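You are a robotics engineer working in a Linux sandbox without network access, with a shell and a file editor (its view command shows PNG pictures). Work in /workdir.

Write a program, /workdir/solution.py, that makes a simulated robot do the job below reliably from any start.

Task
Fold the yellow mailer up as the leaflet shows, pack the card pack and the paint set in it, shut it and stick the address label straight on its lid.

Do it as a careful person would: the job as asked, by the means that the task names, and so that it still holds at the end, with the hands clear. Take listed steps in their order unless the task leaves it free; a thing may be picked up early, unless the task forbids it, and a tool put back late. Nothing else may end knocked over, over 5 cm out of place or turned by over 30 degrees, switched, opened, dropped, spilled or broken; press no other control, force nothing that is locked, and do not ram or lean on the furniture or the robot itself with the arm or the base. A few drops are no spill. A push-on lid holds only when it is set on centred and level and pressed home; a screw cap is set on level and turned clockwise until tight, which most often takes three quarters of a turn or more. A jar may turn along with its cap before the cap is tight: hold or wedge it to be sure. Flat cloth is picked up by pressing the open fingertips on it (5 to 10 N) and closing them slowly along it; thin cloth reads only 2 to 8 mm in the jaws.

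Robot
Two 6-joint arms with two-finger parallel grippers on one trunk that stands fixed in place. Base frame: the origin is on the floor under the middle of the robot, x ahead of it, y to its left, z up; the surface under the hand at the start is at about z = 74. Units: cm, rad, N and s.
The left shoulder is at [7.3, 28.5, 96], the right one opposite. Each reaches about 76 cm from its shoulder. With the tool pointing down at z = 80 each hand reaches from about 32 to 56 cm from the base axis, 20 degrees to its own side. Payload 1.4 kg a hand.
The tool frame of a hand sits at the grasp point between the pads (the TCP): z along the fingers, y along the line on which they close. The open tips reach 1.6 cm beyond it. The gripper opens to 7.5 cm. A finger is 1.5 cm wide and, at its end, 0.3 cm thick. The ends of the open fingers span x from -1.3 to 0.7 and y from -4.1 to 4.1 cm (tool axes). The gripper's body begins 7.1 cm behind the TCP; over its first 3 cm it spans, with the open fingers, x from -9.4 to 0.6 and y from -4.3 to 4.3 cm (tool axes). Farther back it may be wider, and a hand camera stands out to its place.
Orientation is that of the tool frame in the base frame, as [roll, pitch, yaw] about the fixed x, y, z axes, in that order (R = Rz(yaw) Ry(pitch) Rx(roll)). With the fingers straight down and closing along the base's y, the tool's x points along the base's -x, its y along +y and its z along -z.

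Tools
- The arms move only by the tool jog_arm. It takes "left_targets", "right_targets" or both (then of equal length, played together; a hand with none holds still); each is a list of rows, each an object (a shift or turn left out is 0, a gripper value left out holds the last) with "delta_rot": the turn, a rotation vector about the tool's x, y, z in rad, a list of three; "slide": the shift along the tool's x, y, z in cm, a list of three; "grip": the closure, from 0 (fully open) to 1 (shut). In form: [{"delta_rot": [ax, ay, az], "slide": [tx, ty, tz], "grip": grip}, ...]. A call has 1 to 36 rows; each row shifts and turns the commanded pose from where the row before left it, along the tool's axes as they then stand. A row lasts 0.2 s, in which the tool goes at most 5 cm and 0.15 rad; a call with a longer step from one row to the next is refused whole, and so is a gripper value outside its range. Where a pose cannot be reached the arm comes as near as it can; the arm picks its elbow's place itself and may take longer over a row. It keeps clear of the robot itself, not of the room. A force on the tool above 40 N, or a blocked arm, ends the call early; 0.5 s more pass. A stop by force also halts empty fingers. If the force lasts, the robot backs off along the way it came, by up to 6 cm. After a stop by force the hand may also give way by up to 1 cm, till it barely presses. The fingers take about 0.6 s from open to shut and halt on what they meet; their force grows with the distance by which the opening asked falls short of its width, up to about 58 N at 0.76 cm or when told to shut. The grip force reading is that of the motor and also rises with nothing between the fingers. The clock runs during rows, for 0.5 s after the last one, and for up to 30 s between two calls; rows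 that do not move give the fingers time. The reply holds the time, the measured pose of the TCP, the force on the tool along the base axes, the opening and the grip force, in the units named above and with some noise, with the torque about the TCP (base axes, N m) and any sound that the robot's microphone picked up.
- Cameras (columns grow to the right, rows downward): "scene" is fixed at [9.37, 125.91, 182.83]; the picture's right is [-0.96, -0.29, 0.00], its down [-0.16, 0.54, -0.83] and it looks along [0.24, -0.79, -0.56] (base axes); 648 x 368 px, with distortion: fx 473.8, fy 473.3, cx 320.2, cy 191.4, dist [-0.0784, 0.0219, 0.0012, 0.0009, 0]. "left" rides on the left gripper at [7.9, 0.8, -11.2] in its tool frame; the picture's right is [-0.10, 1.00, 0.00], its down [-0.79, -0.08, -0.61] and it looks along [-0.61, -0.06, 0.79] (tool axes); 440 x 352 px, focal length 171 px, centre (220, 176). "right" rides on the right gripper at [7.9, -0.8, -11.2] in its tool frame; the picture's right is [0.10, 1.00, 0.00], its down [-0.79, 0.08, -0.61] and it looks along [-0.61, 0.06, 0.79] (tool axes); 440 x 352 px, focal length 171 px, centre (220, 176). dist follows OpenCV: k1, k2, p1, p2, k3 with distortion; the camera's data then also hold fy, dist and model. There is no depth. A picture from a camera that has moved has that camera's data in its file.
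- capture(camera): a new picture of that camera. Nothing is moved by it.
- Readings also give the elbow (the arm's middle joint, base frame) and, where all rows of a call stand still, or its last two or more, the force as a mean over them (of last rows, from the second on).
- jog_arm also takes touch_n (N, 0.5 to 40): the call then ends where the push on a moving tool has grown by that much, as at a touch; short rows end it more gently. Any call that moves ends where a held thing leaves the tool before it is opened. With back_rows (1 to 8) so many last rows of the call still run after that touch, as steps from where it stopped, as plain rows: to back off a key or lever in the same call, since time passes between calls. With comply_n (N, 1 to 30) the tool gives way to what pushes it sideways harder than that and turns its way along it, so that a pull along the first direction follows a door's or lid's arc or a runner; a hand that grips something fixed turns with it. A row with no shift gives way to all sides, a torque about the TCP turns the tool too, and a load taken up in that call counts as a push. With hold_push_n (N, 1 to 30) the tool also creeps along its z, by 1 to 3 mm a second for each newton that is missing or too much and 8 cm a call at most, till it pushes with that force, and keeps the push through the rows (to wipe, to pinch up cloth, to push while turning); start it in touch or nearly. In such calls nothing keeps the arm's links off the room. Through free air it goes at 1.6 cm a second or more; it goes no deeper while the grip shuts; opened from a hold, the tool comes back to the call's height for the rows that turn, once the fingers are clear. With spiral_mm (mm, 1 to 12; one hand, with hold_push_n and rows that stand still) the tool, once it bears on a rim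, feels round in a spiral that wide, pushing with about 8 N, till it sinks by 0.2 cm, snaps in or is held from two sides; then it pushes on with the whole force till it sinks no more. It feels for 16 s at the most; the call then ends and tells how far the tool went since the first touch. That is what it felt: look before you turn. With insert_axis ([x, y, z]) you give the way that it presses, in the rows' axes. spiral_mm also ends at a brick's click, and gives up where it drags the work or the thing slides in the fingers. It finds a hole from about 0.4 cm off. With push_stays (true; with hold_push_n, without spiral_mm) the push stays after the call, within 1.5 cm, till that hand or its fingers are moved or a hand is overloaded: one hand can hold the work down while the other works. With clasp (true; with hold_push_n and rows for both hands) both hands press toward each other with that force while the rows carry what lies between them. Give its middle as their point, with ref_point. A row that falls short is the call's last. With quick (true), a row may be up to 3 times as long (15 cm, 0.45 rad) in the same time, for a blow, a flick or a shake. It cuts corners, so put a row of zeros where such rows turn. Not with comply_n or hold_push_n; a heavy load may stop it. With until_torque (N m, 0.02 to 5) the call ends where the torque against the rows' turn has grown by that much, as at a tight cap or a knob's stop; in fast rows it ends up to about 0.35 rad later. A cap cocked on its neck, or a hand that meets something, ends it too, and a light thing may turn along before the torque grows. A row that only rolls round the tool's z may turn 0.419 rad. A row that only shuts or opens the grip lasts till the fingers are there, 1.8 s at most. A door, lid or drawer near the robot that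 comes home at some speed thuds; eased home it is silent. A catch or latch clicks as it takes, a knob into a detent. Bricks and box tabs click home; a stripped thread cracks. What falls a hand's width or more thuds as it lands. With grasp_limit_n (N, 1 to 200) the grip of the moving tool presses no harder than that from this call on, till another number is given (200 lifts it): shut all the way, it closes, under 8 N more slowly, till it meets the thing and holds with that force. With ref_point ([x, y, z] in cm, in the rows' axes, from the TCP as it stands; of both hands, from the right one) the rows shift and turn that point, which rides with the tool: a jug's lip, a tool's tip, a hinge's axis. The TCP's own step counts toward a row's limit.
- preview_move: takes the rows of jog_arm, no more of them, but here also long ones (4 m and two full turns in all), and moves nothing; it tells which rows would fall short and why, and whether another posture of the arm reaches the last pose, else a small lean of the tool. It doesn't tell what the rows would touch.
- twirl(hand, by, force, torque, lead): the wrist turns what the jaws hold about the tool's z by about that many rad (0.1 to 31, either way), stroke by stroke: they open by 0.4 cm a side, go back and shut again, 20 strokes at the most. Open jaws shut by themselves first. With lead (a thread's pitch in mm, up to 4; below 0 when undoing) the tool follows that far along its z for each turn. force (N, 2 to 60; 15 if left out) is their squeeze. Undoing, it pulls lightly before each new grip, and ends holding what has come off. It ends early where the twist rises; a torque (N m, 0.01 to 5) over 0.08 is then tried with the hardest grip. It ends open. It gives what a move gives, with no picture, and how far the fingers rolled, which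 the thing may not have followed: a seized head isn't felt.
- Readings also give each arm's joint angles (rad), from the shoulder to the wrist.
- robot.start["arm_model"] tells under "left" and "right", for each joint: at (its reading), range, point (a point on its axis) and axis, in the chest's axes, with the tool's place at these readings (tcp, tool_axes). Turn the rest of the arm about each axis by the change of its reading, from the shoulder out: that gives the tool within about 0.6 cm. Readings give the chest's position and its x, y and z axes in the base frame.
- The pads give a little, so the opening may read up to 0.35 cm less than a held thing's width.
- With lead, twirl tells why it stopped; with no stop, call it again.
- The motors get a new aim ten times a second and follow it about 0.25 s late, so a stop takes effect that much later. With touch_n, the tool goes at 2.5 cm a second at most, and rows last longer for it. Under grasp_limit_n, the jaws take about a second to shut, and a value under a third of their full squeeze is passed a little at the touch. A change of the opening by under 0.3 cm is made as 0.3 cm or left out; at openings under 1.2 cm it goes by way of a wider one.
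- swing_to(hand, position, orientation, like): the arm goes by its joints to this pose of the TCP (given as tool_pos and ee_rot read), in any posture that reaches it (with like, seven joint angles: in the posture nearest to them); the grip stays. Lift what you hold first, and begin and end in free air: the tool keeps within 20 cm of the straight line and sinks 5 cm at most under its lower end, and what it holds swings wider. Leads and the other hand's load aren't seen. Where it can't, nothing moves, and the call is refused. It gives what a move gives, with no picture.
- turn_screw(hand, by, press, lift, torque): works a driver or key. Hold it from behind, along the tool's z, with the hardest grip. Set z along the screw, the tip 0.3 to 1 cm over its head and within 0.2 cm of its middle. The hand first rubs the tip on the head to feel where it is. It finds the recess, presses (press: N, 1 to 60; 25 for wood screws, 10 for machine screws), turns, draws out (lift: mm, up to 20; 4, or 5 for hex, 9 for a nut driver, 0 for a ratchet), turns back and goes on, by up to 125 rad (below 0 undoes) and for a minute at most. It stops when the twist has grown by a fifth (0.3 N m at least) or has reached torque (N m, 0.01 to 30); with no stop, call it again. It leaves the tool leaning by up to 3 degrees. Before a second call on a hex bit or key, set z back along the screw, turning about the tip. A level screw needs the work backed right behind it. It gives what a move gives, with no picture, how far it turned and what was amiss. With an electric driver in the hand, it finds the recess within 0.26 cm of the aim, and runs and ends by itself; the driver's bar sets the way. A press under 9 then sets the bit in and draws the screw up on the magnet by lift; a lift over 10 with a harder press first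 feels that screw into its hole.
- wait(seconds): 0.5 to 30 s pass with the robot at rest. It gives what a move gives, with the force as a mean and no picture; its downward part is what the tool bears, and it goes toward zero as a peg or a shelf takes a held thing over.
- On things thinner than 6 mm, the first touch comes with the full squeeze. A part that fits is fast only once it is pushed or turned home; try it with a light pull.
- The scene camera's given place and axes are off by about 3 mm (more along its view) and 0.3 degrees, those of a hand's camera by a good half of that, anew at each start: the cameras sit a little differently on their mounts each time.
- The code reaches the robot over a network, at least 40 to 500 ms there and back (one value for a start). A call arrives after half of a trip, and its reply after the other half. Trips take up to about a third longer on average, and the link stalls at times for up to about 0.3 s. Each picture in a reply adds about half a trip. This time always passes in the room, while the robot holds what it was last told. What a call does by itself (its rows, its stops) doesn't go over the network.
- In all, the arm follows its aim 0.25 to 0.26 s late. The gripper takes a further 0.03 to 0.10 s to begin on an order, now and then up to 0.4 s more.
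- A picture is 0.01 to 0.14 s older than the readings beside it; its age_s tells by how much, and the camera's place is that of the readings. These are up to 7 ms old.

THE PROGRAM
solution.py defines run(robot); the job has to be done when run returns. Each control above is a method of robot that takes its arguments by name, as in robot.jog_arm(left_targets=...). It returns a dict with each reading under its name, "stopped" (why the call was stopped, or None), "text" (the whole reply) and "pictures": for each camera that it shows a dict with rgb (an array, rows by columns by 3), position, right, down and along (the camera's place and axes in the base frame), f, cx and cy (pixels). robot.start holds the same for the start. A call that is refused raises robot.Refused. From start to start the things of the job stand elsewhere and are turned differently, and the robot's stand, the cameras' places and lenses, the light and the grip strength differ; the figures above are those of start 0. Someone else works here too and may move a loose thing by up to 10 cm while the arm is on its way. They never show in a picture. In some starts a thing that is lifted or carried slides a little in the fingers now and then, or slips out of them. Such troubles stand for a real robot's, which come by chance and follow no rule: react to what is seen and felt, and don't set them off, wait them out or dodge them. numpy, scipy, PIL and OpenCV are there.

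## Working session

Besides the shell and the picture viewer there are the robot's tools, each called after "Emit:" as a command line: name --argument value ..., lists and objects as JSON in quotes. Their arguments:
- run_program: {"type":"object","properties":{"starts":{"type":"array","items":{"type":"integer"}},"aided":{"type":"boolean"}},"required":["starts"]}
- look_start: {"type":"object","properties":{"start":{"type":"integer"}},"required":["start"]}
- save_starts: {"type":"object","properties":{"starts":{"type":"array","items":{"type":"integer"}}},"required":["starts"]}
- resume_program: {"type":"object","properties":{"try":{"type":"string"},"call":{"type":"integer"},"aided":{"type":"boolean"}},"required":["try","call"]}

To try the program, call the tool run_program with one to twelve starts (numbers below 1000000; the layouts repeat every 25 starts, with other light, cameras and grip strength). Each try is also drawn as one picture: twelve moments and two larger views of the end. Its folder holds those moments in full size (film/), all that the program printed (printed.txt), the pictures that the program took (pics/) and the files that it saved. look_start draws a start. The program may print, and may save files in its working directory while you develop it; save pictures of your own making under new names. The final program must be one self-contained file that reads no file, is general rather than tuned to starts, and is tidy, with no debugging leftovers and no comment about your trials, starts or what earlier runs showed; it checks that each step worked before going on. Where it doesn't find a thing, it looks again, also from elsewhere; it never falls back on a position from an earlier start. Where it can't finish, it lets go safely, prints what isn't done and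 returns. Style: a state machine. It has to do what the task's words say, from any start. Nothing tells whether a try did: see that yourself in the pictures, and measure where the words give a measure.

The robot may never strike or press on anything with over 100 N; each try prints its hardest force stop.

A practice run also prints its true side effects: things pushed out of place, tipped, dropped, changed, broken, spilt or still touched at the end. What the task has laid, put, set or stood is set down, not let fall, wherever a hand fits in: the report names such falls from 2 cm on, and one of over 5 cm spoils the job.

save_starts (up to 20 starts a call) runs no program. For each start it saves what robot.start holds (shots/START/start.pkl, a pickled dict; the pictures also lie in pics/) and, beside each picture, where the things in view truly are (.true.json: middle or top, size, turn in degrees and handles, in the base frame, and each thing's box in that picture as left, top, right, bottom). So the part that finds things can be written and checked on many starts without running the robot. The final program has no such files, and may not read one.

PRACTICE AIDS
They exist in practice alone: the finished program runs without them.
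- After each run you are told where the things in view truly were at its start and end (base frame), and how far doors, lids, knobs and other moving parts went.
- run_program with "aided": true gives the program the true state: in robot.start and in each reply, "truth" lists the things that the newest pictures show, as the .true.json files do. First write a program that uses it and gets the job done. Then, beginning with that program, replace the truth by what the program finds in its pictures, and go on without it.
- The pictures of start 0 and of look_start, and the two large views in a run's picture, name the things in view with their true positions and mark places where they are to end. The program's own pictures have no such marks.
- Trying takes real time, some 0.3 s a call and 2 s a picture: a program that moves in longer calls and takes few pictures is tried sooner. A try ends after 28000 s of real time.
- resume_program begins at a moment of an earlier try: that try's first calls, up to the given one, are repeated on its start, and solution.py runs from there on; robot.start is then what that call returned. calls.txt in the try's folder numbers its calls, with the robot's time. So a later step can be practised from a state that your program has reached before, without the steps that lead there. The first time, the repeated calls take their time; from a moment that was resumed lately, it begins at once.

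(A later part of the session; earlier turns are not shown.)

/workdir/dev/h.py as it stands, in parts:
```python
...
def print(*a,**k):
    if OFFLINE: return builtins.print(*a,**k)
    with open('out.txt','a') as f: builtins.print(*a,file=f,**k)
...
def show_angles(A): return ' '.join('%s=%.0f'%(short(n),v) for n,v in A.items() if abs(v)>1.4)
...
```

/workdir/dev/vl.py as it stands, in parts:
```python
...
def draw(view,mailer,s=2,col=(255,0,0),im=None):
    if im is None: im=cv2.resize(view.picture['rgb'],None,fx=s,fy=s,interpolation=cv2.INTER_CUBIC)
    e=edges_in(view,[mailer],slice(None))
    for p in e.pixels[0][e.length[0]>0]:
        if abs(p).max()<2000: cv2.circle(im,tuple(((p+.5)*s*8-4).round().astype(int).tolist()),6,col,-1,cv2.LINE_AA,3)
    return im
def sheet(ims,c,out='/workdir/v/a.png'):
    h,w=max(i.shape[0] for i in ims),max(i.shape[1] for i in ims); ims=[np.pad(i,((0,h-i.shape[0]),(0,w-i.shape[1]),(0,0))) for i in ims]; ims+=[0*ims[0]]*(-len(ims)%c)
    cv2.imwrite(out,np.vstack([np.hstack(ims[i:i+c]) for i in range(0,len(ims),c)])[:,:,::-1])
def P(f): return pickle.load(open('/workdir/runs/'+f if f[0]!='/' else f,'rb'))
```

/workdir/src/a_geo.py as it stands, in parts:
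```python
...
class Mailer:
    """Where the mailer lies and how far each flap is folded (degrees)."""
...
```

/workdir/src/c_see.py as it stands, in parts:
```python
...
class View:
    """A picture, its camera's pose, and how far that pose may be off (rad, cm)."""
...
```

```bash
cd /workdir; cat src/b_arm.py
```

```text
# ---------------------------------------------------------------- moving

class Trouble(Exception):
    """A step could not be done as planned; the job looks again and retries."""


class NoRoom(Trouble):
    """The arms cannot do a step with the mailer where it is."""


# A true tool pose, the jaws' opening, and the force and moment to exert there.
Target = namedtuple('Target', 'pose opening push', defaults=(None, np.zeros(6)))
OUT_OF_REACH = 'a pose was out of reach'
USUAL_ERRORS = np.r_[np.zeros(18), 0, 0.001, -0.0005, 0.009, 0.013, 0.006]


def pressing(M, opening, force, side=0.0):
    """Target that exerts a force with the fingertips, `side` cm off the middle."""
    lever = M[:3, :3] @ vec(0, side, TIP) / 100
    return Target(M, opening, np.r_[force, np.cross(lever, force)])


class Hand:
    """One arm: its readings, its calibration and what it was last told."""

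    def __init__(self, side, reply):
        self.side, self.name = side, 'left' if side > 0 else 'right'
        self.errors = USUAL_ERRORS.copy()
        self.parking = pose(aim(vec(0.15, -0.25 * side, -1), vec(-1, 0.8 * side, 0)), (31, 30 * side, 95))
        self.busy = None
        self.casts = []
        self.cargo = np.zeros((0, 4))
        self.update(reply)
        self.rebase()
        self.mount = inv(self.read) @ camera_of(reply['pictures'][self.name])

    def update(self, reply):
        R = Rotation.from_euler('xyz', reply[self.name + '_ee_rot']).as_matrix()
        self.read = pose(R, reply[self.name + '_tool_pos'])
        self.q = inverse(self.side, self.read)[0]
        self.opening = reply[self.name + '_opening']

    def rebase(self):
        """Take the measured pose as the commanded one, as the robot does after a stop."""
        self.commanded, self.commanded_q, self.wanted_q = self.read, self.q, self.q
        self.lead, self.trim, self.checks = np.zeros(6), np.zeros(6), 0
        self.target = Target(self.pose, self.opening)

    def check(self):
        """In free air the readings show what is commanded, which a stop leaves a little uncertain."""
        shown = chain(self.side, self.q + self.lead)[0]
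        self.checks = 1 + self.checks * np.all(np.less(distance(self.commanded, shown), (1, 0.04)))
        self.commanded = blend(self.commanded, shown, max(1 / self.checks, 0.15))
        self.commanded_q = inverse(self.side, self.commanded)[0]

    @property
    def load(self):
        """Joint torques beyond friction."""
        lag = self.commanded_q - self.q
        return (lag - np.clip(lag, -FRICTION, FRICTION)) * STIFFNESS

    @property
    def pose(self):
        return true_pose(self.side, self.q, self.errors, self.load)

    def tip(self, side=0):
        return apply(self.pose, (0, side * self.opening / 2, TIP))

    def joints_for(self, M):
        """The joint readings at which the tool truly has this pose."""
        read = M
        for _ in range(3):
            q, _ = inverse(self.side, read)
            read = chain(self.side, q)[0] @ inv(true_pose(self.side, q, self.errors)) @ M
        return inverse(self.side, read)[0]

    def room(self, M):
        """How far poses are from the arm's limits, in a measure like centimetres."""
        q, slack = inverse(self.side, M)
        q = q - self.errors[:6]
        return np.minimum(20 * np.minimum(q - LIMITS[:, 0], LIMITS[:, 1] - q).min(-1), 2 * slack) - 1.2

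    def balls(self, M=None):
        return arm_balls(self.side, self.target.pose if M is None else M, self.target.opening)

    def command(self, target):
        """Pose to command for a target: ahead of it by the friction and the load."""
        q = self.joints_for(target.pose)
        self.lead = np.clip(self.lead + 3 * (q - self.wanted_q), -FRICTION, FRICTION)
        self.wanted_q, self.target = q, target
        load = torques(self.side, q, target.push[:3], target.pose[:3, 3], target.push[3:])
        q = q + self.lead + self.trim + load * (1 / STIFFNESS + self.errors[18:24])
        self.commanded_q = np.clip(q, LIMITS[:, 0] + 0.01, LIMITS[:, 1] - 0.01)
        return chain(self.side, self.commanded_q)[0]

    def line(self, targets, speed, spin):
        """Targets at even steps along straight lines."""
        steps, last = [], self.target
        for goal in targets:
            goal = goal if isinstance(goal, Target) else Target(goal)
            if goal.opening is None:
                goal = goal._replace(opening=last.opening)
            shift, angle = distance(last.pose, goal.pose)
            count = int(np.ceil(max(shift / speed, angle / spin, abs(goal.opening - last.opening) / 1.5,
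                                    np.abs(goal.push - last.push).max() / (3.5 if goal.push[2] < last.push[2] else 6), 0.5)))
            for t in np.arange(1, count + 1) / count:
                steps.append(Target(blend(last.pose, goal.pose, t), last.opening * (1 - t) + goal.opening * t,
                                    last.push * (1 - t) + goal.push * t))
            last = goal
        return steps


def block(M, size):
    """An obstacle: a box that stands on the pose M."""
    return inv(M @ pose(None, (0, 0, size[2] / 2))), vec(*size) / 2


def outside(obstacle, points):
    """Distance of points from an obstacle."""
    into, half = obstacle
    beyond = np.abs(apply(into, points)) - half
    return np.linalg.norm(np.maximum(beyond, 0), axis=-1) + np.minimum(beyond.max(-1), 0)


FIXTURES = {'table': block(flat_pose(60, 0, 0, TABLE - 10), (120, 240, 10)),
            'trunk': block(flat_pose(0, 0, 0, 60), (34.5, 87, 26.5)),
            'leaflet': block(flat_pose(78, 0, 0), (22, 200, 30)),
            'unseen': block(flat_pose(45, 0, 0), (60, 240, 9))}


class Arms:
    """Both arms, with a map of what they must keep clear of."""

    def __init__(self, robot):
        self.robot = robot
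        self.hands = {side: Hand(side, robot.start) for side in (1, -1)}
        self.obstacles = dict(FIXTURES)
        self.mailer = Mailer(np.eye(4))
        self.clicks = 0
        self.random = np.random.default_rng(0)

    def other(self, hand):
        return self.hands[-hand.side]

    def expect(self, condition, complaint):
        if not condition:
            raise Trouble(complaint)

    def take(self, reply, moving):
        """Note a reply. A stop cancels what both arms were told; a hand that only held something down presses anew."""
        for hand in self.hands.values():
            hand.update(reply)
        self.clicks += str(reply.get('heard')).count('click')
        if reply['stopped'] or 'pose is now the measured' in reply['text']:
            resting = {hand: hand.target for hand in self.hands.values() if hand not in moving}
            for hand in self.hands.values():
                hand.rebase()
            for hand, target in resting.items():
                hand.target = hand.target._replace(opening=target.opening)
                if target.push.any():
                    self.play({hand: hand.line([target], 2, 0.1)})
        return reply

    def wait(self, seconds):
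        self.take(self.robot.wait(seconds=seconds), [hand for hand in self.hands.values() if hand.target.push[2] < -20])

    def play(self, paths, **options):
        """Run targets, one a row. Gives what went wrong, if anything; a push may aim beyond the arm's reach."""
        rows, short = {hand: [] for hand in paths}, False
        pressed = any(target.push.any() for hand, path in paths.items() for target in [hand.target, *path])
        for i in range(max(map(len, paths.values()))):
            goals = {hand: hand.command(path[min(i, len(path) - 1)]) for hand, path in paths.items()}
            gaps = np.array([distance(hand.commanded, M) for hand, M in goals.items()])
            count = int(np.ceil(max((gaps / (4.8, 0.145)).max(), 0.5)))
            for hand, M in goals.items():
                begin = hand.commanded
                for t in np.arange(1, count + 1) / count:
                    step = inv(hand.commanded) @ blend(begin, M, t)
                    hand.commanded = hand.commanded @ step
                    rows[hand].append({'slide': step[:3, 3].tolist(), 'delta_rot': rotvec(step[:3, :3]).tolist(),
                                       'grip': float(np.clip(1 - hand.target.opening / OPEN, 0, 1))})
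                hand.commanded = M
        for i in range(0, max(map(len, rows.values())), 36):
            batch = {hand.name + '_targets': mine[i:i + 36] for hand, mine in rows.items()}
            reply = self.take(self.robot.jog_arm(**batch, **options), paths)
            if reply['stopped']:
                return reply['stopped']
            short = short or 'short by' in reply['text']
        if short:
            for hand in paths:
                hand.checks = 0
                if not pressed:
                    hand.rebase()
        return OUT_OF_REACH if short and not pressed else None

    def move(self, hand, *targets, speed=2.0, spin=0.1, loose=False, **options):
        """Straight lines through targets. A stop is trouble, but a `loose` hand may lose its hold or fall short."""
        steps = hand.line(targets, speed, spin)
        for _ in range(4):
            stop = self.play({hand: steps}, **options)
            if not stop or loose and stop == OUT_OF_REACH:
                return
            if 'left the tool' not in stop or hand.name in stop and not loose:
                break
            nearest = np.argmin([distance(hand.pose, step.pose) @ vec(1, 15) for step in steps])
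            steps = hand.line(steps[min(nearest + 1, len(steps) - 1):], speed, spin)
        raise Trouble(stop)

    def jaws(self, hand, opening, **options):
        """Work the fingers and leave the arm as it is told."""
        rows = [{'grip': float(1 - opening / OPEN)}] * 2
        self.take(self.robot.jog_arm(**{hand.name + '_targets': rows}, **options), [hand])
        hand.target = hand.target._replace(opening=opening)

    def settle(self, hand, tolerance=0.12):
        """In free air, take out what is left between the tool and its target."""
        for _ in range(3):
            shift, angle = distance(hand.pose, hand.target.pose)
            if shift < tolerance and angle < 0.012:
                return
            miss = hand.wanted_q - hand.q
            lead = np.where(np.abs(miss) > 0.0015, np.sign(miss) * FRICTION, hand.lead)
            hand.trim = np.clip(hand.trim + 0.8 * miss * (lead * hand.lead > 0), -0.02, 0.02)
            hand.lead = lead
            self.move(hand, hand.target)

    # -- clearance and routes

    def clearance(self, hand, poses, opening, frames, touching=(), partner=None):
        """For each pose, the least gap of an arm from itself, the room, the mailer's panels and the other arm.

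        The fingers may meet whatever `touching` names; the table stands for flat panels, too."""
        balls = arm_balls(hand.side, poses, opening)
        centres = np.concatenate([balls, apply(poses, hand.cargo[:, :3])], 1)
        radii = np.r_[RADII, hand.cargo[:, 3]]
        gaps = panel_gaps(frames, centres) - radii
        met = np.array([name in touching for name in NAMES]) | ('table' in touching) & (frames[..., 2, 2] > 0.995)
        gaps[..., :FINGERS] += 99 * met[..., None]
        gaps = [gaps.min((1, 2)), own_gap(balls)]
        for name, obstacle in self.obstacles.items():
            gaps.append((outside(obstacle, centres) - radii)[:, FINGERS * (name in touching):].min(1))
        if partner is not None:
            apart = cdist(centres.reshape(-1, 3), partner.reshape(-1, 3)) - np.resize(RADII, partner.size // 3)
            gaps.append((apart.min(1).reshape(len(poses), -1) - radii).min(1) - 1)
        return np.min(gaps, axis=0)

    def route(self, hand, goal, opening):
        """A path of poses to the goal that is straight in the joints between a few waypoints."""
        begin, side = hand.target.pose, hand.side
        gaps = partial(self.clearance, hand, opening=max(opening, hand.target.opening),
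                       frames=self.mailer.frames, partner=self.other(hand).balls())
        ends = np.array([begin, goal])
        tight = gaps(ends)

        def leg(a, b):
            count = int(np.ceil(max(np.abs((b - a) * (50, 50, 40, 32, 28, 22)).sum() / 4.5, 1)))
            poses = chain(side, np.linspace(a, b, count + 1)[1:])[0]
            need = (tight - 0.3 + 0.15 * cdist(poses[:, :3, 3], ends[:, :3, 3])).min(1)
            return list(poses) if np.all(gaps(poses) >= np.minimum(need, 2.0)) else None

        draw, rest, joints = self.random.uniform, vec(0.1, 0.1, 1.4, 1.2, 1.57, 0), inverse(side, ends)[0]
        low, high = np.minimum(LIMITS[:, 0] + 0.12, joints.min(0)), np.maximum(LIMITS[:, 1] - 0.12, joints.max(0))
        for attempt in range(500):
            lifts = np.maximum(draw(-0.3, 1, 3), 0) * min(attempt / (1 + len(hand.cargo)), 15)
            stops = [inverse(side, shifted(M, lift * Z))[0] for M, lift in zip(ends, lifts)]
            middle = stops[0] + (stops[1] - stops[0]) * draw(0.2, 0.8)
            if attempt % 3 == 1:
                stops.insert(1, inverse(side, shifted(chain(side, middle)[0], (draw(-16, 2), draw(-6, 6), lifts[2])))[0])
            elif attempt % 3 == 2 and attempt > 12 * (1 + len(hand.cargo)):
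                stops.insert(1, middle + (rest - middle) * draw(0, 1.2, 6))
            stops = [joints[0], *np.clip(stops, low, high), joints[1]]
            path = []
            for a, b in zip(stops, stops[1:]):
                poses = leg(a, b)
                if poses is None:
                    break
                path += poses
            else:
                return path
        raise NoRoom('no free way for the %s hand' % hand.name)

    def travel(self, hand, goal, opening=None):
        """Go through free air to a pose."""
        opening = hand.target.opening if opening is None else opening
        path, kept = self.route(hand, goal, opening), [hand.target.pose]
        for M, after in zip(path, path[1:]):
            shift, angle = distance(kept[-1], after)
            if shift > 4.3 or angle > 0.125:
                kept.append(M)
        hand.trim = np.zeros(6)
        self.move(hand, *kept[1:3], *(Target(M, opening) for M in kept[3:] + [goal]), speed=4.5, spin=0.135)
        if not len(hand.cargo):
            hand.check()

    def park(self, hand):
        """If the other hand is in the way and holds nothing down, that one goes first."""
        other = self.other(hand)
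        if distance(hand.target.pose, hand.parking)[0] > 1:
            try:
                self.travel(hand, hand.parking, 0)
            except NoRoom:
                self.expect(not other.busy, 'the %s hand is hemmed in' % hand.name)
                self.travel(other, other.parking, 0)
                self.travel(hand, hand.parking, 0)

    def leeway(self, hand, poses, opening, mailer):
        """How far poses are from the arm's limits and from all that is not between or under the fingers."""
        touching = [*NAMES, *self.obstacles.keys() - {'trunk'}]
        return np.minimum(hand.room(poses), self.clearance(hand, poses, opening, mailer.frames, touching, self.other(hand).balls()))

    def withdraw(self, hand, M):
        """Draw the fingers back along themselves, and upward where the arm cannot go that far."""
        backs, merits = (7, 5, 3.2, 1.5), (0.3, 0.2, 0.1, -0.9)
        ways = np.array([(back_off(M, min(by, 3)), shifted(back_off(M, by), (7 - by) * Z)) for by in backs])
        rooms = self.leeway(hand, ways.reshape(-1, 4, 4), hand.target.opening, self.mailer).reshape(-1, 2).min(1)
        self.move(hand, *ways[np.argmax(np.minimum(rooms, 0) + merits)], loose=True)
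```

```bash
cd /workdir; W=190 dev/part 075_start81 "CK.*crease the right inner" 1 | head -50; W=190 dev/part 075_start81 "CK.*make room to crease" 3 | head; W=190 dev/part 075_start81 "CK.*crease the right inner" 2 | head -30
```

```text
== CK 166 crease the right inner wall t=306 fr=61 Lbe=73 Rbe=72
 > flip a flap right ((0, 0, 1), 48) cost 2.7 k1 board/finger0:0.1 card pack/finger3:0.7
#167 r [18.7 0.2 4.9] F0,5,-2 o7.46 
 LOOK #169 fit 0.37 off -0.02 0.07 -0.3° | fr=61 Rbe=72 | ERR  
#170 r [19 0.2 1.4] F-1,-2,6 o7.43 
#171 r [19 0.2 1.4] F-1,2,7 o7.43 
#172 r [19 0.2 1.4] F-1,1,10 o7.43 
#173 r [19 0.2 1.4] F-1,-1,9 o7.43 
#174 r [19.2 0.1 1.4] F-7,-1,28 o7.38 
#175 r [20.3 0.1 1.2] F-3,-0,26 o4.98 
#178 r [18.2 0.5 2.4] F4,-2,21 o4.21 Rbe=106 
#179 r [18.9 -0.8 4.5] F-1,-1,-0 o7.50 Rbe=72 
 LOOK #181 fit 0.41 off 0.08 0.03 -0.3° | fr=61 Rbe=72 | ERR Ri 21>17(0) 
 > pinch a flap right ((-2, 25, 1), 2.4, 52.3, (Ri=140)) cost 3.6 k1 board/finger0:0.1 card pack/finger3:0.7
#182 r [23.5 -0.3 6 ] F-1,-0,2 o4.80 
 LOOK #184 fit 0.25 off 0.11 -0.04 -0.7° | fr=61 Rbe=72 | ERR Ri 17>9(0) 
#185 r [21.5 2.1 3 ] F-0,-4,6 o4.48 
#186 r [21.4 2.2 3 ] F2,-4,8 o4.47 
#187 r [21.2 2.4 3 ] F2,-2,8 o4.47 
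#188 r [21.1 2.5 3 ] F2,-3,9 o4.47 
#189 r [20.3 3.2 2.6] F-0,-0,8 o2.77 b -0.3 0.3 0.0 0° 
#190 r [21.1 2.9 1.6] F3,0,7 o0.00 b -0.3 0.3 0.0 0° 
#191 r [19.1 1.6 3.5] F2,2,-1 o0.00 b -0.3 0.3 0.0 0° 
Could not crease the right inner wall: the flap is not between the fingers.
== CK 201 make room to crease t=362 fr=61 Lbe=73 Rbe=72
 EFFORTS 40 -8 -83: 3.1
== CK 201 crease the right inner wall t=362 fr=61 Lbe=73 Rbe=72
== CK 201 crease the right inner wall t=362 fr=61 Lbe=73 Rbe=72
 > pinch a flap right ((0, 0, 1), 2.4, 45.1, (Ri=140)) cost 2.3 k1 paint set/finger0:0.8 card pack/finger3:1.6
#202 r [23.6 0.2 8.5] F-3,-4,1 o4.61 
 LOOK #204 fit 0.28 off -0.01 -0.09 -0.8° | fr=61 Rbe=72 | ERR Ri 45>36(0) 
#205 r [19.6 -0.3 3.2] F-1,-0,-0 o4.61 
#206 r [19.6 -0.2 3.3] F-0,-1,-0 o4.61 
#207 r [19.6 0.1 3.4] F0,-1,-1 o4.61 
#208 r [18.7 0.2 2.4] F-3,-4,2 o0.99 
#209 r [18.9 0.2 2.3] F-1,-1,-1 o0.00 
#210 r [18.4 -0.1 2.3] F2,3,-2 o0.00 
Could not crease the right inner wall: the flap is not between the fingers.
```

```bash
cd /workdir; cat src/c_watch.py
```

```text
# ---------------------------------------------------------------- keeping the map

Shot = namedtuple('Shot', 'hand q picture')
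GOODS = ('card pack', 'paint set')
BOARD, FEEDER, LID_TOP = vec(13, 21, 1.1), vec(12, 14.4, 7.5), 6.3
WORK_AREA = (GRID[..., 0] > 18) & (GRID[..., 0] < 68)


class Looker(Arms):
    """Calibrates the arms and keeps track of the mailer, the goods and the label."""

    def __init__(self, robot):
        super().__init__(robot)
        self.things = {}          # poses of the goods and the label while they lie about
        self.aboard = {}          # their poses in the mailer's frame once they are in it or on it
        self.carried = {}         # for a hand: what it carries, the tool's pose in that thing's frame, and where from
        self.bent = set()         # flaps that have been worked on
        self.locked = set()       # flaps that the tabs hold
        self.astray = set()       # things that are no longer where the map has them
        self.seen, self.doubts = self.mailer, np.zeros(len(NAMES))
        self.views, self.table_edge = [], 0

    def shoot(self, hand):
        """A picture from a hand's camera, less the colour cast that shows on the grey gripper."""
        picture = dict(self.robot.capture(camera=hand.name)['pictures'][hand.name])
        grey = picture['rgb'][275:350, 175:265].mean((0, 1)) + 1
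        hand.casts.append(grey / grey[1])
        picture['rgb'] = np.clip(picture['rgb'] / np.median(hand.casts, 0) + 0.5, 0, 255).astype(np.uint8)
        return Shot(hand, inverse(hand.side, camera_of(picture) @ inv(hand.mount))[0], picture)

    @staticmethod
    def view(shot):
        hand = shot.hand
        load, doubt = (hand.load, (0.012, 0.35)) if hand.target.push.any() else (0, (0.004, 0.1))
        return View(shot.picture, camera_pose(hand.side, shot.q, hand.errors, hand.mount, load), doubt)

    def scene_view(self):
        picture = self.robot.capture(camera='scene')['pictures']['scene']
        return View(picture, camera_of(picture), (0.01, 1.0))

    def viewpoints(self, hand, points, height, xs, ys):
        """Free tool poses over a stretch of the table, and the share of some points that the camera sees from each."""
        draw = self.random.uniform
        poses = np.array([tip_at(aim(vec(draw(-0.1, 1), draw(-0.9, 0.4) * hand.side, -1), turn(Z, draw(-100, 100)) @ -X),
                                 (draw(*xs), draw(*sorted(ys)), TABLE + height + draw(0, 4))) for _ in range(500)])
        poses = poses[hand.room(poses) > 2]
        self.expect(len(poses), 'nowhere to look from')
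        partner = self.other(hand).balls()
        poses = poses[self.clearance(hand, poses, 0, self.mailer.frames, partner=partner) > 3.5]
        self.expect(len(poses), 'nowhere to look from')
        right, down, ahead = np.moveaxis(apply(np.linalg.inv(poses @ hand.mount), points), -1, 0)
        shown = (np.abs(right) < 1.15 * ahead) & (np.abs(down) < 0.9 * ahead) & ((down < 0) | (np.abs(right) > 0.7 * ahead))
        for row, eye in zip(shown, (poses @ hand.mount)[:, :3, 3]):
            rays = np.linspace(points, eye, 10)[1:].reshape(-1, 3)
            row &= in_sight(self.mailer, eye, points) & np.all((cdist(rays, partner) > RADII + 0.5).all(1).reshape(9, -1), 0)
        return poses, shown.mean(1)

    # -- calibrating on the flat mailer

    def tour(self, hand, count, height, shots):
        """Add pictures of the mailer from postures unlike those of the pictures so far."""
        corners = apply(self.mailer.frames, CORNERS[:, :4]).reshape(-1, 3)
        poses, shares = self.viewpoints(hand, corners, height, (30, 52), (-6 * hand.side, 20 * hand.side))
        poses, weights = poses[shares >= min(0.5, np.median(shares))], vec(1.5, 1.5, 1.5, 1, 1, 0.7)
        for _ in range(count):
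            used = [shot.q * weights for shot in shots if shot.hand is hand]
            self.travel(hand, poses[cdist(inverse(hand.side, poses)[0] * weights, used).min(1).argmax()], 0)
            shots.append(self.shoot(hand))
        self.park(hand)

    def fit_arms(self, shots, passes):
        """Calibrate both arms. Gives the share of the pictures that agree with the result."""
        for rough in passes:
            sightings = [sighting(shot.hand.side, shot.q, shot.hand.mount, self.view(shot), self.mailer, rough) for shot in shots]
            sightings = [s for s in sightings if s]
            self.expect(len(sightings) > 0.6 * len(shots), 'the mailer does not lie where it did')
            place, errors, misfits = fit_errors(sightings, self.mailer.place, {side: hand.errors for side, hand in self.hands.items()})
            self.mailer = self.seen = Mailer(place)
            for side, hand in self.hands.items():
                hand.errors = errors[side]
                hand.target = hand.target._replace(pose=true_pose(side, hand.wanted_q, hand.errors))
        self.views = [self.view(shot) for shot in shots]
        return np.sum(misfits < 3) / len(shots)

    # -- the mailer

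    def spreads(self):
        """How far each flap may be from where it is expected; one that is locked or was never bent stays so."""
        def spread(name, doubt):
            if name in self.locked:
                return 1
            if kind(name) in ('base', 'rim'):
                return 0.1
            if {'lid': 'tuck' if self.locked else 'back'}.get(name, name) not in self.bent:
                return 1
            return max(8 if abs(self.mailer.angles[name] - self.seen.angles[name]) > 3 else 5, min(doubt, 20))

        return np.array([spread(*pair) for pair in zip(NAMES, self.doubts)])

    def glance(self, hand):
        """A view from a hand that takes no notice of the goods or the label."""
        view = self.view(self.shoot(hand))
        poses = [*self.things.items(), *((name, self.mailer.place @ M) for name, M in self.aboard.items()),
                 *((name, hand.pose @ inv(grip)) for hand, (name, grip, _) in self.carried.items())]
        shapes = [apply(M, solid(SIZES[name] + vec(0.8, 0.8, 0.3))) for name, M in poses
                  if name != 'label' or M[2, 3] < TABLE + LID_TOP + 0.5]
        view.ignore(np.reshape(shapes, (-1, 8, 3)))
        return view

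    def interpret(self, guess, former, spreads):
        """Update the mailer from the last pictures, seeking round about if it does not fit them."""
        mailer, doubts = track(self.views, guess, former, spreads)
        fit = agreement(self.views, mailer)
        if fit < 0.15:
            spots = guess.place[:2, 3] + list(product((-7, 0, 7), repeat=2))
            moved = search(self.views, guess, spots, yaw_of(guess.place) + vec(-30, -15, 0, 15, 30))
            again = track(self.views, moved, former, spreads)
            if agreement(self.views, again[0]) > max(fit + 0.1, 0.1):
                (mailer, doubts), fit = again, 0.1
        self.expect(fit > -0.22, 'the mailer does not look as it should')
        self.mailer, self.seen, self.doubts = mailer, mailer, doubts

    def look(self, thorough=False):
        """Update the map from both hands' cameras; if `thorough`, look again while a flap's angle is in doubt."""
        beliefs = self.mailer, self.seen, self.spreads()
        self.views = [self.glance(hand) for hand in self.hands.values()]
        self.interpret(*beliefs)
        for name, M in self.things.items():
            share = presence(self.views, name, self.mailer, M)
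            if share is not None and share < 0.12:
                self.astray.add(name)
        for _ in range(2 * thorough):
            if self.doubts.max() < 9:
                return
            name = NAMES[self.doubts.argmax()]
            index = NAMES.index(name)
            points = np.vstack([apply(self.mailer.but({name: state.angles[name]}).frames[index], MARK[OWNER == index][::5])
                                for state in (self.mailer, *beliefs[:2])])
            self.views.append(self.peek(points, [hand for hand in self.hands.values() if not hand.busy], 9))
            self.interpret(*beliefs)

    def peek(self, points, hands, height):
        """Go with one of some hands to where its camera sees most of some points."""
        (x, y, _), options = points.mean(0), []
        for hand in hands:
            with suppress(Trouble):
                poses, shares = self.viewpoints(hand, points, height, (min(x, 48) - 9, x + 12), (y - 16, y + 16))
                far = np.linalg.norm((poses @ hand.mount)[:, :3, 3] - points.mean(0), axis=1)
                merits = shares - np.abs(far - 20) / 60 - 0.3 * poses[:, 2, 2] - np.linalg.norm(poses[:, :3, 3] - hand.pose[:3, 3], axis=1) / 200
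                options.append((merits.max(), hand, poses[merits.argmax()]))
        self.expect(options, 'nowhere to look from')
        _, hand, M = max(options, key=lambda option: option[0])
        self.travel(hand, M, 0)
        return self.glance(hand)

    # -- the goods and the label

    def levels(self, name, point):
        """Heights of what a thing might lie on at a point, the likeliest first."""
        if np.all(np.abs(apply(inv(self.mailer.place), point)[:2]) < (9.3, 5.9)):
            return [TABLE + (LID_TOP if name == 'label' else CARD)]
        if name == 'label':
            return [TABLE + FEEDER[2]]
        on_board = 'board' in self.obstacles and outside(self.obstacles['board'], vec(*point[:2], TABLE + 0.5)) < 0
        return [TABLE + BOARD[2]] + [TABLE] * (not on_board)

    def notice(self, name, expected=None):
        """A thing's pose in the last pictures, and whether that is certain. Half a view confirms an expected pose."""
        z = self.levels(name, vec(0, 0, 0) if expected is None else expected[:3, 3])[0]
        share, M = spot(self.views, name, self.mailer, z, WORK_AREA)
        if share < 0.25:
            return None, False
        levels = self.levels(name, M[:3, 3])
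        near = np.linalg.norm(GRID[..., :2] - M[:2, 3], axis=-1) < 8
        found = [(share, M) if level == z else spot(self.views, name, self.mailer, level, near) for level in levels]
        share, M = found[np.argmax([share - 0.06 * rank for rank, (share, _) in enumerate(found)])]
        if M is None:
            return None, False
        if abs(wrap(yaw_of(M) - (-90 if expected is None else yaw_of(expected)))) > 90:
            M = M @ pose(turn(Z, 180))
        return M, share > 0.62 or share > 0.4 and expected is not None and np.all(np.less(distance(M, expected), (1.5, 0.15)))

    def seek(self, name, expected=None):
        """Find a thing and put it on the map, looking from other viewpoints if need be."""
        for attempt in range(7):
            M, certain = self.notice(name, expected)
            if certain:
                return self.note(name, M)
            guess = expected if attempt in (0, 3) else M if attempt % 3 else None
            if guess is None:
                guess = M if M is not None and attempt == 0 else flat_pose(*self.random.uniform((28, -45), (52, 45)), 0)
            hand = self.hands[1 if guess[1, 3] > 0 else -1]
            self.park(self.other(hand))
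            points = apply(guess, solid(vec(14, 14, 0))[::2])
            self.views = self.views[-1:] + [self.peek(np.r_[points, apply(guess, solid(SIZES[name])[1::2])], [hand], 13)]
        raise Trouble('the %s is not to be seen' % name)

    def confirm(self, name):
        """See that a thing lies where the map has it, and find it if it does not."""
        share = presence(self.views, name, self.mailer, self.things[name])
        if share is None or share < 0.55:
            self.seek(name, self.things[name])

    def note(self, name, M):
        """Put a thing on the map, with the feeder or the board that it lies on."""
        self.things[name] = M
        self.astray.discard(name)
        if name != 'label':
            self.obstacles[name] = block(M, SIZES[name])
        elif M[2, 3] > TABLE + FEEDER[2] - 0.1:
            self.obstacles['feeder'] = block(M @ pose(None, (0, 2.6, -FEEDER[2])), FEEDER + (0.8, 0.8, 0.3))
        if all(item in self.things for item in GOODS):
            first, second = (self.things[item][:3, 3] for item in GOODS)
            x, y, z = second - first
            if abs(np.hypot(x, y) - 10) < 1.5 and abs(z) < 0.5 or 'board' not in self.obstacles:
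                self.obstacles['board'] = block(flat_pose(*(first + second)[:2] / 2, np.degrees(np.arctan2(-x, y))), BOARD)

    def survey(self):
        """Map the table's free stretch, the feeder, the goods and the board that they lie on."""
        views = self.views
        for name in SIZES:
            self.views = views
            self.seek(name, self.things.get(name))
        self.table_edge, far = free_table(views)
        self.obstacles['leaflet'] = block(flat_pose(far + 11, 0, 0), (22, 200, 30))
        self.obstacles.pop('unseen', None)
```

```bash
cd /workdir; head -40 runs/075_start81/out.txt | cut -c1-190 | grep -vE "^#" ; grep -E "NOTICE|EFFORTS|SLIDE|Could|CK" runs/075_start81/out.txt | sed -n 8,40p | cut -c1-170; ls runs/075_start81 | grep -v pkl; 
```

```text
== CK 0 find the mailer t=0 
== CK 5 calibrate the arms t=7 
 FIT #23 42s cpu3 share 1.00 true 39.2 -15.2 -58 gauge -0.77 -0.93 0.8°
 NOTICE #23 card pack True true 55.8 -35.7 109 z75.2 off -0.51 -1.29 178.2° dz-1.2 in box frame 26.97 3.95 166.4°
 NOTICE #23 paint set True true 46.0 -38.2 102 z75.2 off 0.02 -0.09 178.7° dz-0.1 in box frame 23.88 -5.66 159.4°
 NOTICE #23 label True true 38.4 25.6 -114 z81.5 off 0.10 0.12 0.7° dz0.0 in box frame -34.05 22.14 -56.6°
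 SURVEY edge 23.0 far 78.0
 FIT #57 112s cpu7 share 1.00 true 39.2 -15.2 -58 gauge -0.86 -0.87 0.8°
 NOTICE #57 card pack True true 55.8 -35.6 109 z75.2 off -0.11 -0.16 179.7° dz-0.1 in box frame 26.97 3.95 166.4°
 NOTICE #57 paint set True true 46.0 -38.1 102 z75.2 off -0.04 -0.13 179.7° dz-0.1 in box frame 23.88 -5.66 159.4°
 NOTICE #57 label True true 38.4 25.7 -114 z81.5 off 0.11 0.20 0.2° dz0.0 in box frame -34.05 22.14 -56.6°
 SURVEY edge 23.0 far 78.0
 NOTICE #57 label True true 38.4 25.7 -114 z81.5 off 0.11 0.20 0.2° dz0.0 in box frame -34.05 22.14 -56.6°
== CK 57 make room to crease t=112 
 EFFORTS 38 -15 -58: 11.2 | 39 -8 -95: x2 | 39 -8 -80: 4.0 | 37 -8 -85: 6.1 | 39 -8 -105: x2 | 41 -7 -90: x2 | 39 -7 -70: 8.5 | 37 -8 -100: 14.7
 SLIDE 38.0 -14.9 -58 > 39.0 -8.0 -80 2
 EFFORTS 40 -8 -83: 4.9
== CK 83 crease the front wall t=169 fr=32
== CK 100 crease the right back ear t=199 fr=61
Could not crease the right back ear: something has been moved.
 NOTICE #108 card pack True true 49.7 -32.9 105 z75.2 off -0.03 -0.07 179.2° dz-0.1 in box frame 25.57 6.74 -172.7°
 NOTICE #108 paint set True true 39.8 -34.7 98 z75.2 off 0.00 -0.08 179.7° dz-0.1 in box frame 26.09 -3.29 -179.7°
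 NOTICE #108 label True true 38.4 25.7 -114 z81.5 off 0.09 0.25 0.2° dz0.0 in box frame -33.95 3.31 -31.7°
== CK 108 make room to crease t=211 fr=61
 EFFORTS 40 -9 -83: 13.6 | 38 -5 -80: 25.2 | 38 -4 -70: x4 | 36 -5 -80: 41.6 | 40 -4 -65: 17.9 | 36 -4 -70: x4 | 37 -5 -100: x4 | 40 -5 -75: 23.2
== CK 108 crease the right back ear t=211 fr=61
== CK 136 crease the left back ear t=259 fr=61 Rbe=72
== CK 166 crease the right inner wall t=306 fr=61 Lbe=73 Rbe=72
Could not crease the right inner wall: the flap is not between the fingers.
== CK 201 make room to crease t=362 fr=61 Lbe=73 Rbe=72
 EFFORTS 40 -8 -83: 3.1
== CK 201 crease the right inner wall t=362 fr=61 Lbe=73 Rbe=72
Could not crease the right inner wall: the flap is not between the fingers.
== CK 216 make room to crease t=384 fr=61 Lbe=73 Rbe=72
 EFFORTS 40 -8 -83: 3.1 | 38 -6 -80: 9.3 | 39 -6 -95: x4 | 40 -7 -80: 7.4 | 39 -5 -70: 12.2 | 41 -6 -90: x4 | 37 -5 -70: 39.4
== CK 216 crease the right inner wall t=384 fr=61 Lbe=73 Rbe=72
== CK 216 crease the left inner wall t=384 fr=61 Lbe=73 Rbe=72
Could not crease the left inner wall: the flap is not between the fingers.
== CK 275 make room to crease t=483 Li=17 Lr=-2 fr=60 Lbe=72 Rbe=71
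 EFFORTS 40 -10 -82: 1.6
== CK 275 crease the left inner wall t=483 Li=17 Lr=-2 fr=60 Lbe=72 Rbe=71
== CK 314 make room to fold the first side t=545 Li=71 fr=60 Lbe=72 Rbe=71
 EFFORTS 40 -10 -82: 1.4
== CK 314 stand the front wall up t=545 Li=71 fr=60 Lbe=72 Rbe=71
== CK 343 fold the first ears in t=596 Li=71 Rfe=-8 Lfe=-8 fr=83 Lbe=72 Rbe=71
calls.txt
film
film.png
out.txt
pics
printed.txt
solution.py
```

```bash
cd /workdir; cat dev/vl.py | head -30; ls runs/075_start81/look_02*; cat src/c_see.py | sed -n 1,260p
```

```text
import glob,time
from off import *
g=load('dev/h.py','dev/hj.py'); globals().update({k:v for k,v in g.items() if not k.startswith('__')})
def draw(view,mailer,s=2,col=(255,0,0),im=None):
    if im is None: im=cv2.resize(view.picture['rgb'],None,fx=s,fy=s,interpolation=cv2.INTER_CUBIC)
    e=edges_in(view,[mailer],slice(None))
    for p in e.pixels[0][e.length[0]>0]:
        if abs(p).max()<2000: cv2.circle(im,tuple(((p+.5)*s*8-4).round().astype(int).tolist()),6,col,-1,cv2.LINE_AA,3)
    return im
def sheet(ims,c,out='/workdir/v/a.png'):
    h,w=max(i.shape[0] for i in ims),max(i.shape[1] for i in ims); ims=[np.pad(i,((0,h-i.shape[0]),(0,w-i.shape[1]),(0,0))) for i in ims]; ims+=[0*ims[0]]*(-len(ims)%c)
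    cv2.imwrite(out,np.vstack([np.hstack(ims[i:i+c]) for i in range(0,len(ims),c)])[:,:,::-1])
def P(f): return pickle.load(open('/workdir/runs/'+f if f[0]!='/' else f,'rb'))
runs/075_start81/look_0201.pkl
runs/075_start81/look_0204.pkl
runs/075_start81/look_0216.pkl
runs/075_start81/look_0219.pkl
runs/075_start81/look_0231.pkl
runs/075_start81/look_0233.pkl
runs/075_start81/look_0244.pkl
runs/075_start81/look_0246.pkl
runs/075_start81/look_0257.pkl
runs/075_start81/look_0260.pkl
runs/075_start81/look_0273.pkl
runs/075_start81/look_0275.pkl
runs/075_start81/look_0279.pkl
runs/075_start81/look_0291.pkl
runs/075_start81/look_0293.pkl
runs/075_start81/look_0296.pkl


# ---------------------------------------------------------------- pictures

def ramp(value, low, high):
    return np.clip((value - low) / (high - low), 0, 1)


def climb(score, x, steps, rounds):
    """Pattern search for the highest score, halving the steps each round."""
    x, best = np.array(x, float), score(x)
    for step in np.multiply.outer(0.5 ** np.arange(rounds), np.r_[np.diag(steps), -np.diag(steps)]):
        for _ in range(12):
            before = best
            for move in step:
                value = score(x + move)
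                if value > best:
                    x, best = x + move, value
            if best == before:
                break
    return x, best


class View:
    """A picture, its camera's pose, and how far that pose may be off (rad, cm)."""

    def __init__(self, picture, camera, doubt=(0.003, 0.08)):
        self.picture, self.camera, self.doubt = picture, camera, doubt
        self.rgb = cv2.GaussianBlur(picture['rgb'].astype(np.float32), (0, 0), 0.5)
        r, g, b = cv2.split(self.rgb)
        self.yellow = np.maximum(np.minimum(r, g) - b, 0)
        self.card = ramp(self.yellow / (g + 10), 0.36, 0.48)
        dark = (g - r < 0.13 * g + 5) & (b - r < 0.35 * r + 8) & (self.card == 0) & (r + g < np.where(r > 1.15 * g, 130, 220))
        self.dark = cv2.morphologyEx(dark.astype(np.float32), cv2.MORPH_OPEN, np.ones((4, 4)))
        self.clear = self.unblocked = 1 - cv2.dilate(self.dark, np.ones((5, 5)))

    def project(self, points):
        lens = self.picture
        local = apply(inv(self.camera), points)
        xy = local[..., :2] / np.maximum(local[..., 2:], 0.3)
        if 'dist' in lens:
            k1, k2, p1, p2 = lens['dist'][:4]
            r = np.minimum(np.sum(xy * xy, -1, keepdims=True), 2)
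            xy = xy * (1 + k1 * r + k2 * r * r + 2 * (xy @ (p2, p1))[..., None]) + r * (p2, p1)
        return xy * (lens['f'], lens.get('fy', lens['f'])) + (lens['cx'] - 0.5, lens['cy'] - 0.5)

    @staticmethod
    def at(layer, pixels):
        return map_coordinates(layer, [pixels[..., 1], pixels[..., 0]], order=1, prefilter=False)

    def cover(self, shapes):
        """The pixels that convex shapes, each given by its corners, cover."""
        mask = np.zeros(self.card.shape, np.uint8)
        for corners in np.clip(self.project(shapes) * 8, -3e4, 3e4).round().astype(np.int32):
            cv2.fillConvexPoly(mask, cv2.convexHull(corners), 1, shift=3)
        return mask

    def total(self, layer, shapes):
        mask = self.cover(shapes)
        return cv2.mean(layer, mask)[0] * cv2.countNonZero(mask)

    def ignore(self, shapes):
        """Take no notice of the pixels that some shapes cover."""
        hidden = self.cover(shapes)
        self.dark, self.clear = np.maximum(self.dark, hidden), self.clear * (1 - hidden)

    @cached_property
    def card_votes(self):
        return (2 * self.card - 1) * (1 - self.dark)

    @cached_property
    def halves(self):
        """At half size: the card's tone (1 where it lies flat), where there is card, and what is clear."""
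        yellow, card, clear = (cv2.resize(layer, None, fx=0.5, fy=0.5, interpolation=cv2.INTER_AREA)
                               for layer in (self.yellow, self.card, self.clear))
        level = float(np.quantile(np.r_[yellow[card * clear > 0.9], 120], 0.8))
        return np.minimum(yellow / level, 1.15) * np.minimum(2 * card + 0.3, 1), card, clear


# ---------------------------------------------------------------- following the mailer

def edge_marks():
    """Marks along the panels' edges and the base's slots: panel, place, outward normal, crease (or -1)."""
    marks = []
    for index, (name, (parent, _, _, outline)) in enumerate(PANELS.items()):
        for a, b in zip(outline, np.roll(outline, -1, 0)):
            length = np.linalg.norm(b - a)
            normal = np.cross(vec(*(b - a), 0) / length, Z)
            for t in np.arange(0.35, length - 0.3, 0.5):
                x, y = a + (b - a) * t / length
                beyond = beside_panels((vec(x, y, 0) + 0.03 * normal)[None, None])[:, 0] < 0
                other = NAMES[beyond.argmax()] if beyond.any() else None
                crease = -1 if other is None else index if other == parent else NAMES.index(other)
                notch, tab = y < -11 and abs(x) < 1.3, abs(x) > 21.9 and 1.9 < abs(y) < 4.4
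                if not notch and not tab:
                    marks.append((index, (x, y, CARD / 2), normal, crease, beyond.argmax()))
    for s, t, edge, y in product((1, -1), (1, -1), (1, -1), (2.4, 2.9, 3.4, 3.9)):
        marks.append((0, (8.65 * s - 0.21 * edge, t * y, CARD / 2), edge * X, -1, 0))
    return map(np.array, zip(*marks))


def lineage(name):
    return [] if name is None else [name] + lineage(PANELS[name][0])


OWNER, MARK, OUTWARD, ON_CREASE, NEIGHBOUR = edge_marks()
ON_SLOT = (OWNER == 0) & (ON_CREASE < 0) & (np.abs(MARK[:, 1]) < 5)
CARRIES = np.array([[name in lineage(other) for other in NAMES] for name in NAMES])
CORNERS = np.array([np.resize(np.c_[outline, np.full(len(outline), CARD / 2)], (10, 3)) for *_, outline in PANELS.values()])
Edges = namedtuple('Edges', 'points pixels normals length alone')


def sight_lines(frames, eye, points):
    """For each panel and point: whether the line of sight meets the panel, and how far behind it the point is."""
    eye, local = in_frames(frames, eye[None]), in_frames(frames, points)
    above, below = eye[..., 2] - CARD / 2, local[..., 2] - CARD / 2
    share = above / np.where(np.abs(above - below) < 1e-6, 1e-6, above - below)
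    return (share > 0) & (beside_panels(eye + (local - eye) * share[..., None]) < 0.1), -below * np.sign(above)


def edges_in(view, mailers, marks):
    """How marks appear to a camera, for several states of the mailer.

    A hidden mark has no length; one that is `alone` has no card next to it in the picture."""
    frames, eye = np.array([mailer.frames for mailer in mailers]), view.camera[:3, 3]
    bends = np.array([[mailer.angles[name] for name in NAMES] + [90] for mailer in mailers])
    R, origin = frames[..., :3, :3][:, OWNER[marks]], frames[..., :3, 3][:, OWNER[marks]]
    points, outward = (np.einsum('hnij,nj->hni', R, v[marks]) for v in (MARK, OUTWARD))
    face = np.sign(np.sum((eye - origin) * R[..., 2], -1, keepdims=True) - CARD / 2)
    points, run = points + origin + face * R[..., 2] * CARD / 2, face * np.cross(R[..., 2], outward)
    pixels = view.project(points)
    along = view.project(points + 0.5 * run) - pixels
    length = np.linalg.norm(along, axis=-1) + 1e-6
    met, behind = sight_lines(frames, eye, points)
    shown = (apply(inv(view.camera), points)[..., 2] > 2) & ~np.any(met & (behind > 0.2), 1)
    shown &= np.abs(bends[:, ON_CREASE[marks]]) > 35
    sight = (eye - points) / np.linalg.norm(eye - points, axis=-1, keepdims=True)
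    creased = frames[..., :3, 2][:, np.where(ON_CREASE < 0, OWNER, NEIGHBOUR)[marks]]
    shown = shown * ramp(np.minimum(*(np.abs(np.sum(sight * normal, -1)) for normal in (R[..., 2], creased))), 0.08, 0.3)
    shown = shown * np.where(face[..., 0] * R[..., 2, 2] < -0.2, 0.5, 1)
    aside = np.cross(run, sight)
    alone = ~sight_lines(frames, eye, points + 0.5 * aside / np.linalg.norm(aside, axis=-1, keepdims=True))[0].any(1)
    return Edges(points, pixels, along[..., ::-1] * (-1, 1) / length[..., None], np.minimum(length, 6) * shown,
                 alone | ON_SLOT[marks])


def contrast(view, edges, offsets, reach):
    """Step in yellow across edges at offsets (px), its level, whether card lies as it should, and no robot."""
    def layer(values, by):
        return view.at(values, edges.pixels[..., None, :] + (offsets + by)[:, None] * edges.normals[..., None, :])

    inner, outer, within, beyond = (layer(view.yellow, -reach), layer(view.yellow, reach),
                                    layer(view.card, -2), layer(view.card, 2))
    card = np.where(edges.alone[..., None], within * (1 - 0.9 * beyond),
                    np.maximum(within, beyond) * (1 + np.minimum(within, beyond)) / 2)
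    return np.abs(inner - outer), np.maximum(inner, outer) + 15, card, layer(view.clear, 0)


def support(views, mailers, marks):
    """How well pictures bear out the marks, and how well they could, for several states of the mailer."""
    found = possible = 0
    for view in views:
        edges = edges_in(view, mailers, marks)
        step, level, card, clear = (a[..., 0] for a in contrast(view, edges, np.zeros(1), 2))
        votes = card * (1.3 * ramp(step / level, 0.05, 0.25) + 0.7) - 1
        found, possible = found + np.sum(votes * clear * edges.length, 1), possible + np.sum(clear * edges.length, 1)
    return found, possible


def footprint(view, outlines):
    """The pixels, at half size, of a convex solid whose outlines are given in the camera's frame."""
    lens, mask = view.picture, np.zeros(view.halves[0].shape, np.uint8)
    along = np.roll(outlines, -1, 1) - outlines
    crossings = outlines + along * np.clip((0.5 - outlines[..., 2:]) / (along[..., 2:] + 1e-9), 0, 1)
    points = np.r_[outlines, crossings].reshape(-1, 3)
    points = points[points[:, 2] > 0.49]
    if len(points):
        pixels = (points[:, :2] / points[:, 2:] * lens['f'] + (lens['cx'], lens['cy'])) / 2 - 0.5
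        cv2.fillConvexPoly(mask, cv2.convexHull((pixels * 8).round().astype(np.int32)), 1, shift=3)
    return mask > 0


def paint(view, frames, which, canvas=None):
    """Add panels to a canvas of nearness and tone: upright faces are darker, and cut edges darker still."""
    lens, shape = view.picture, view.halves[0].shape
    down, right = ((2 * np.arange(n, dtype=np.float32) + 1 - lens[c]) / lens['f'] for n, c in zip(shape, ('cy', 'cx')))
    nearness, tone = canvas = np.zeros((2, *shape), np.float32) if canvas is None else canvas.copy()
    for index in np.flatnonzero(which):
        M = inv(view.camera) @ frames[index]
        corners, normal = apply(M, CORNERS[index]), M[:3, 2] * -np.sign(M[:3, 2] @ M[:3, 3] + CARD / 2)
        faces = np.array([corners + normal * CARD / 2, corners - normal * CARD / 2])
        a, b, c = (normal / (normal @ corners[0])).tolist()
        far, near = (1 / np.maximum((corners[:, 2].max(), corners[:, 2].min()), 0.5)).tolist()
        plane = np.clip(a * right + (b * down[:, None] + c), far, near)
        shown = footprint(view, faces) & (plane > nearness)
        nearness[shown] = plane[shown]
        tone[shown] = np.where(footprint(view, faces[:1])[shown], 0.72 + view.camera[:3, :3] @ normal @ (-0.1, 0, 0.26), 0.4)
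    return canvas


def mismatch(view, tone):
    """The steps that are left in a picture when a painting is taken from it; soft shadows count for little."""
    def steps(layer):
        return cv2.norm(layer[1:], layer[:-1], cv2.NORM_L1) + cv2.norm(layer[:, 1:], layer[:, :-1], cv2.NORM_L1)

    seen, card, clear = view.halves
    rest = (seen - tone) * clear
    coarse, fine = (cv2.GaussianBlur(layer, (0, 0), 0.7) for layer in (rest, rest * card * (tone > 0)))
    return 0.17 * steps(cv2.pyrDown(coarse)) + 0.11 * steps(fine)


def scan(views, mailer, name, expected, former, spread):
    """A flap's likeliest angle and its doubt. It is near the expected angle, or else on the way from its former one."""
    low = max(min(expected, former) - 3.5 * spread, -60 if kind(name) == 'front ear' else -14)
    high = min(max(expected, former) + 3.5 * spread, 172)
    angles = expected + 4 * np.arange(min((low - expected) // 4, 0), max((high - expected) // 4, 0) + 1)
    mailers, moving = [mailer.but({name: angle}) for angle in angles], CARRIES[NAMES.index(name)]
    lowest = np.array([apply(other.frames, CORNERS)[moving, :, 2].min() for other in mailers])
    costs = np.zeros(len(angles))
    for view in views:
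        still = paint(view, mailer.frames, ~moving)
        mismatches = [mismatch(view, paint(view, other.frames, moving, still)[1]) for other in mailers]
        far = np.linalg.norm(apply(mailer.flap(name), 3 * Y) - view.camera[:3, 3])
        costs += min(far / 20, 2) * (mismatches - 0.05 * support([view], mailers, moving[OWNER])[0])
    costs += 15 * np.maximum(min(TABLE - 0.1, lowest.max()) - lowest, 0)
    prior = (1 + ((angles - expected) / spread) ** 2 / 3) ** -2 + 0.012 * ((angles - former) * (angles - expected) <= 0)
    odds = prior * np.exp(-4 * np.arcsinh((costs - costs.min()) / 4))
    best = np.average(angles, weights=odds * (np.abs(angles - angles[odds.argmax()]) < 5))
    return best, np.sqrt(np.average((angles - best) ** 2, weights=odds))


def match(view, mailer, reach):
    """Marks that find an edge within reach (px): panels, points, misses (px), their gradients and weights."""
    edges = Edges(*(a[0] for a in edges_in(view, [mailer], slice(None))))
    offsets = np.arange(-reach, reach + 0.1, 0.5)
    step, level, card, clear = contrast(view, edges, offsets, 1)
    rows = np.arange(len(step))
    best = np.clip(np.argmax(step / level.max(1)[:, None] * card * clear * (1 - 0.5 * (offsets / reach) ** 2), 1), 1, len(offsets) - 2)
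    a, b, c = (step[rows, best + k] for k in (-1, 0, 1))
    misses = offsets[best] + np.clip((c - a) / (4 * np.maximum(2 * b - a - c, 1e-3)), -0.5, 0.5)
    slopes = np.stack([np.sum((view.project(edges.points + 0.1 * axis) - edges.pixels) * edges.normals, 1) * 10
                       for axis in (X, Y, Z)], 1)
    noise = np.hypot(0.5, np.where(ON_CREASE < 0, 0.06, 0.15) * np.linalg.norm(slopes, axis=1))
    weights = ramp(b / level[rows, best], 0.06, 0.3) * (card * clear)[rows, best] * edges.length / 16 / noise ** 2
    weights /= 1 + (misses / np.maximum(2 * noise, reach / 3)) ** 2
    used = weights > 0
    return OWNER[used], edges.points[used], misses[used], slopes[used], weights[used]


def snap(views, mailer, spreads, slide, reaches):
    """Fit the mailer, and the cameras within their doubt, to the edges. Also gives the fit's information matrix."""
    prior = np.r_[0.1 * slide, slide, slide, np.radians(spreads), np.repeat([view.doubt for view in views], 3)]
    total, first = np.zeros(len(prior)), 3 + len(NAMES)
    for reach in reaches:
        flaps = mailer.frames @ CREASES
        normal, pull = np.diag(prior ** -2.0), -total / prior ** 2
        for i, view in enumerate(views):
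            owners, points, misses, slopes, weights = match(view, mailer, reach)
            R, eye = view.camera[:3, :3], view.camera[:3, 3]
            J = np.zeros((len(points), len(prior)))
```

```bash
cd /workdir/dev; cat > x1.py <<'E'
from vl import *
ims=[]
for n in (181,201,204,216):
    d=P('075_start81/look_%04d.pkl'%n); print(n,len(d['pics']),show_angles(d['got'][1]))
    for p,c in list(zip(d['pics'],d['cams']))[1:]:
        v=View(p,c); ims.append(draw(v,Mailer(*d['got']),1))
sheet(ims[:9],3)
E
python3 x1.py
```

```text
181 2 fr=61 Rbe=67 Ri=17 Lbe=67
201 4 fr=61 Rbe=74 Ri=45 Lbe=80
204 2 fr=61 Rbe=71 Ri=36 Lbe=77
216 2 fr=62 Rbe=80 Ri=53 Lbe=80
```

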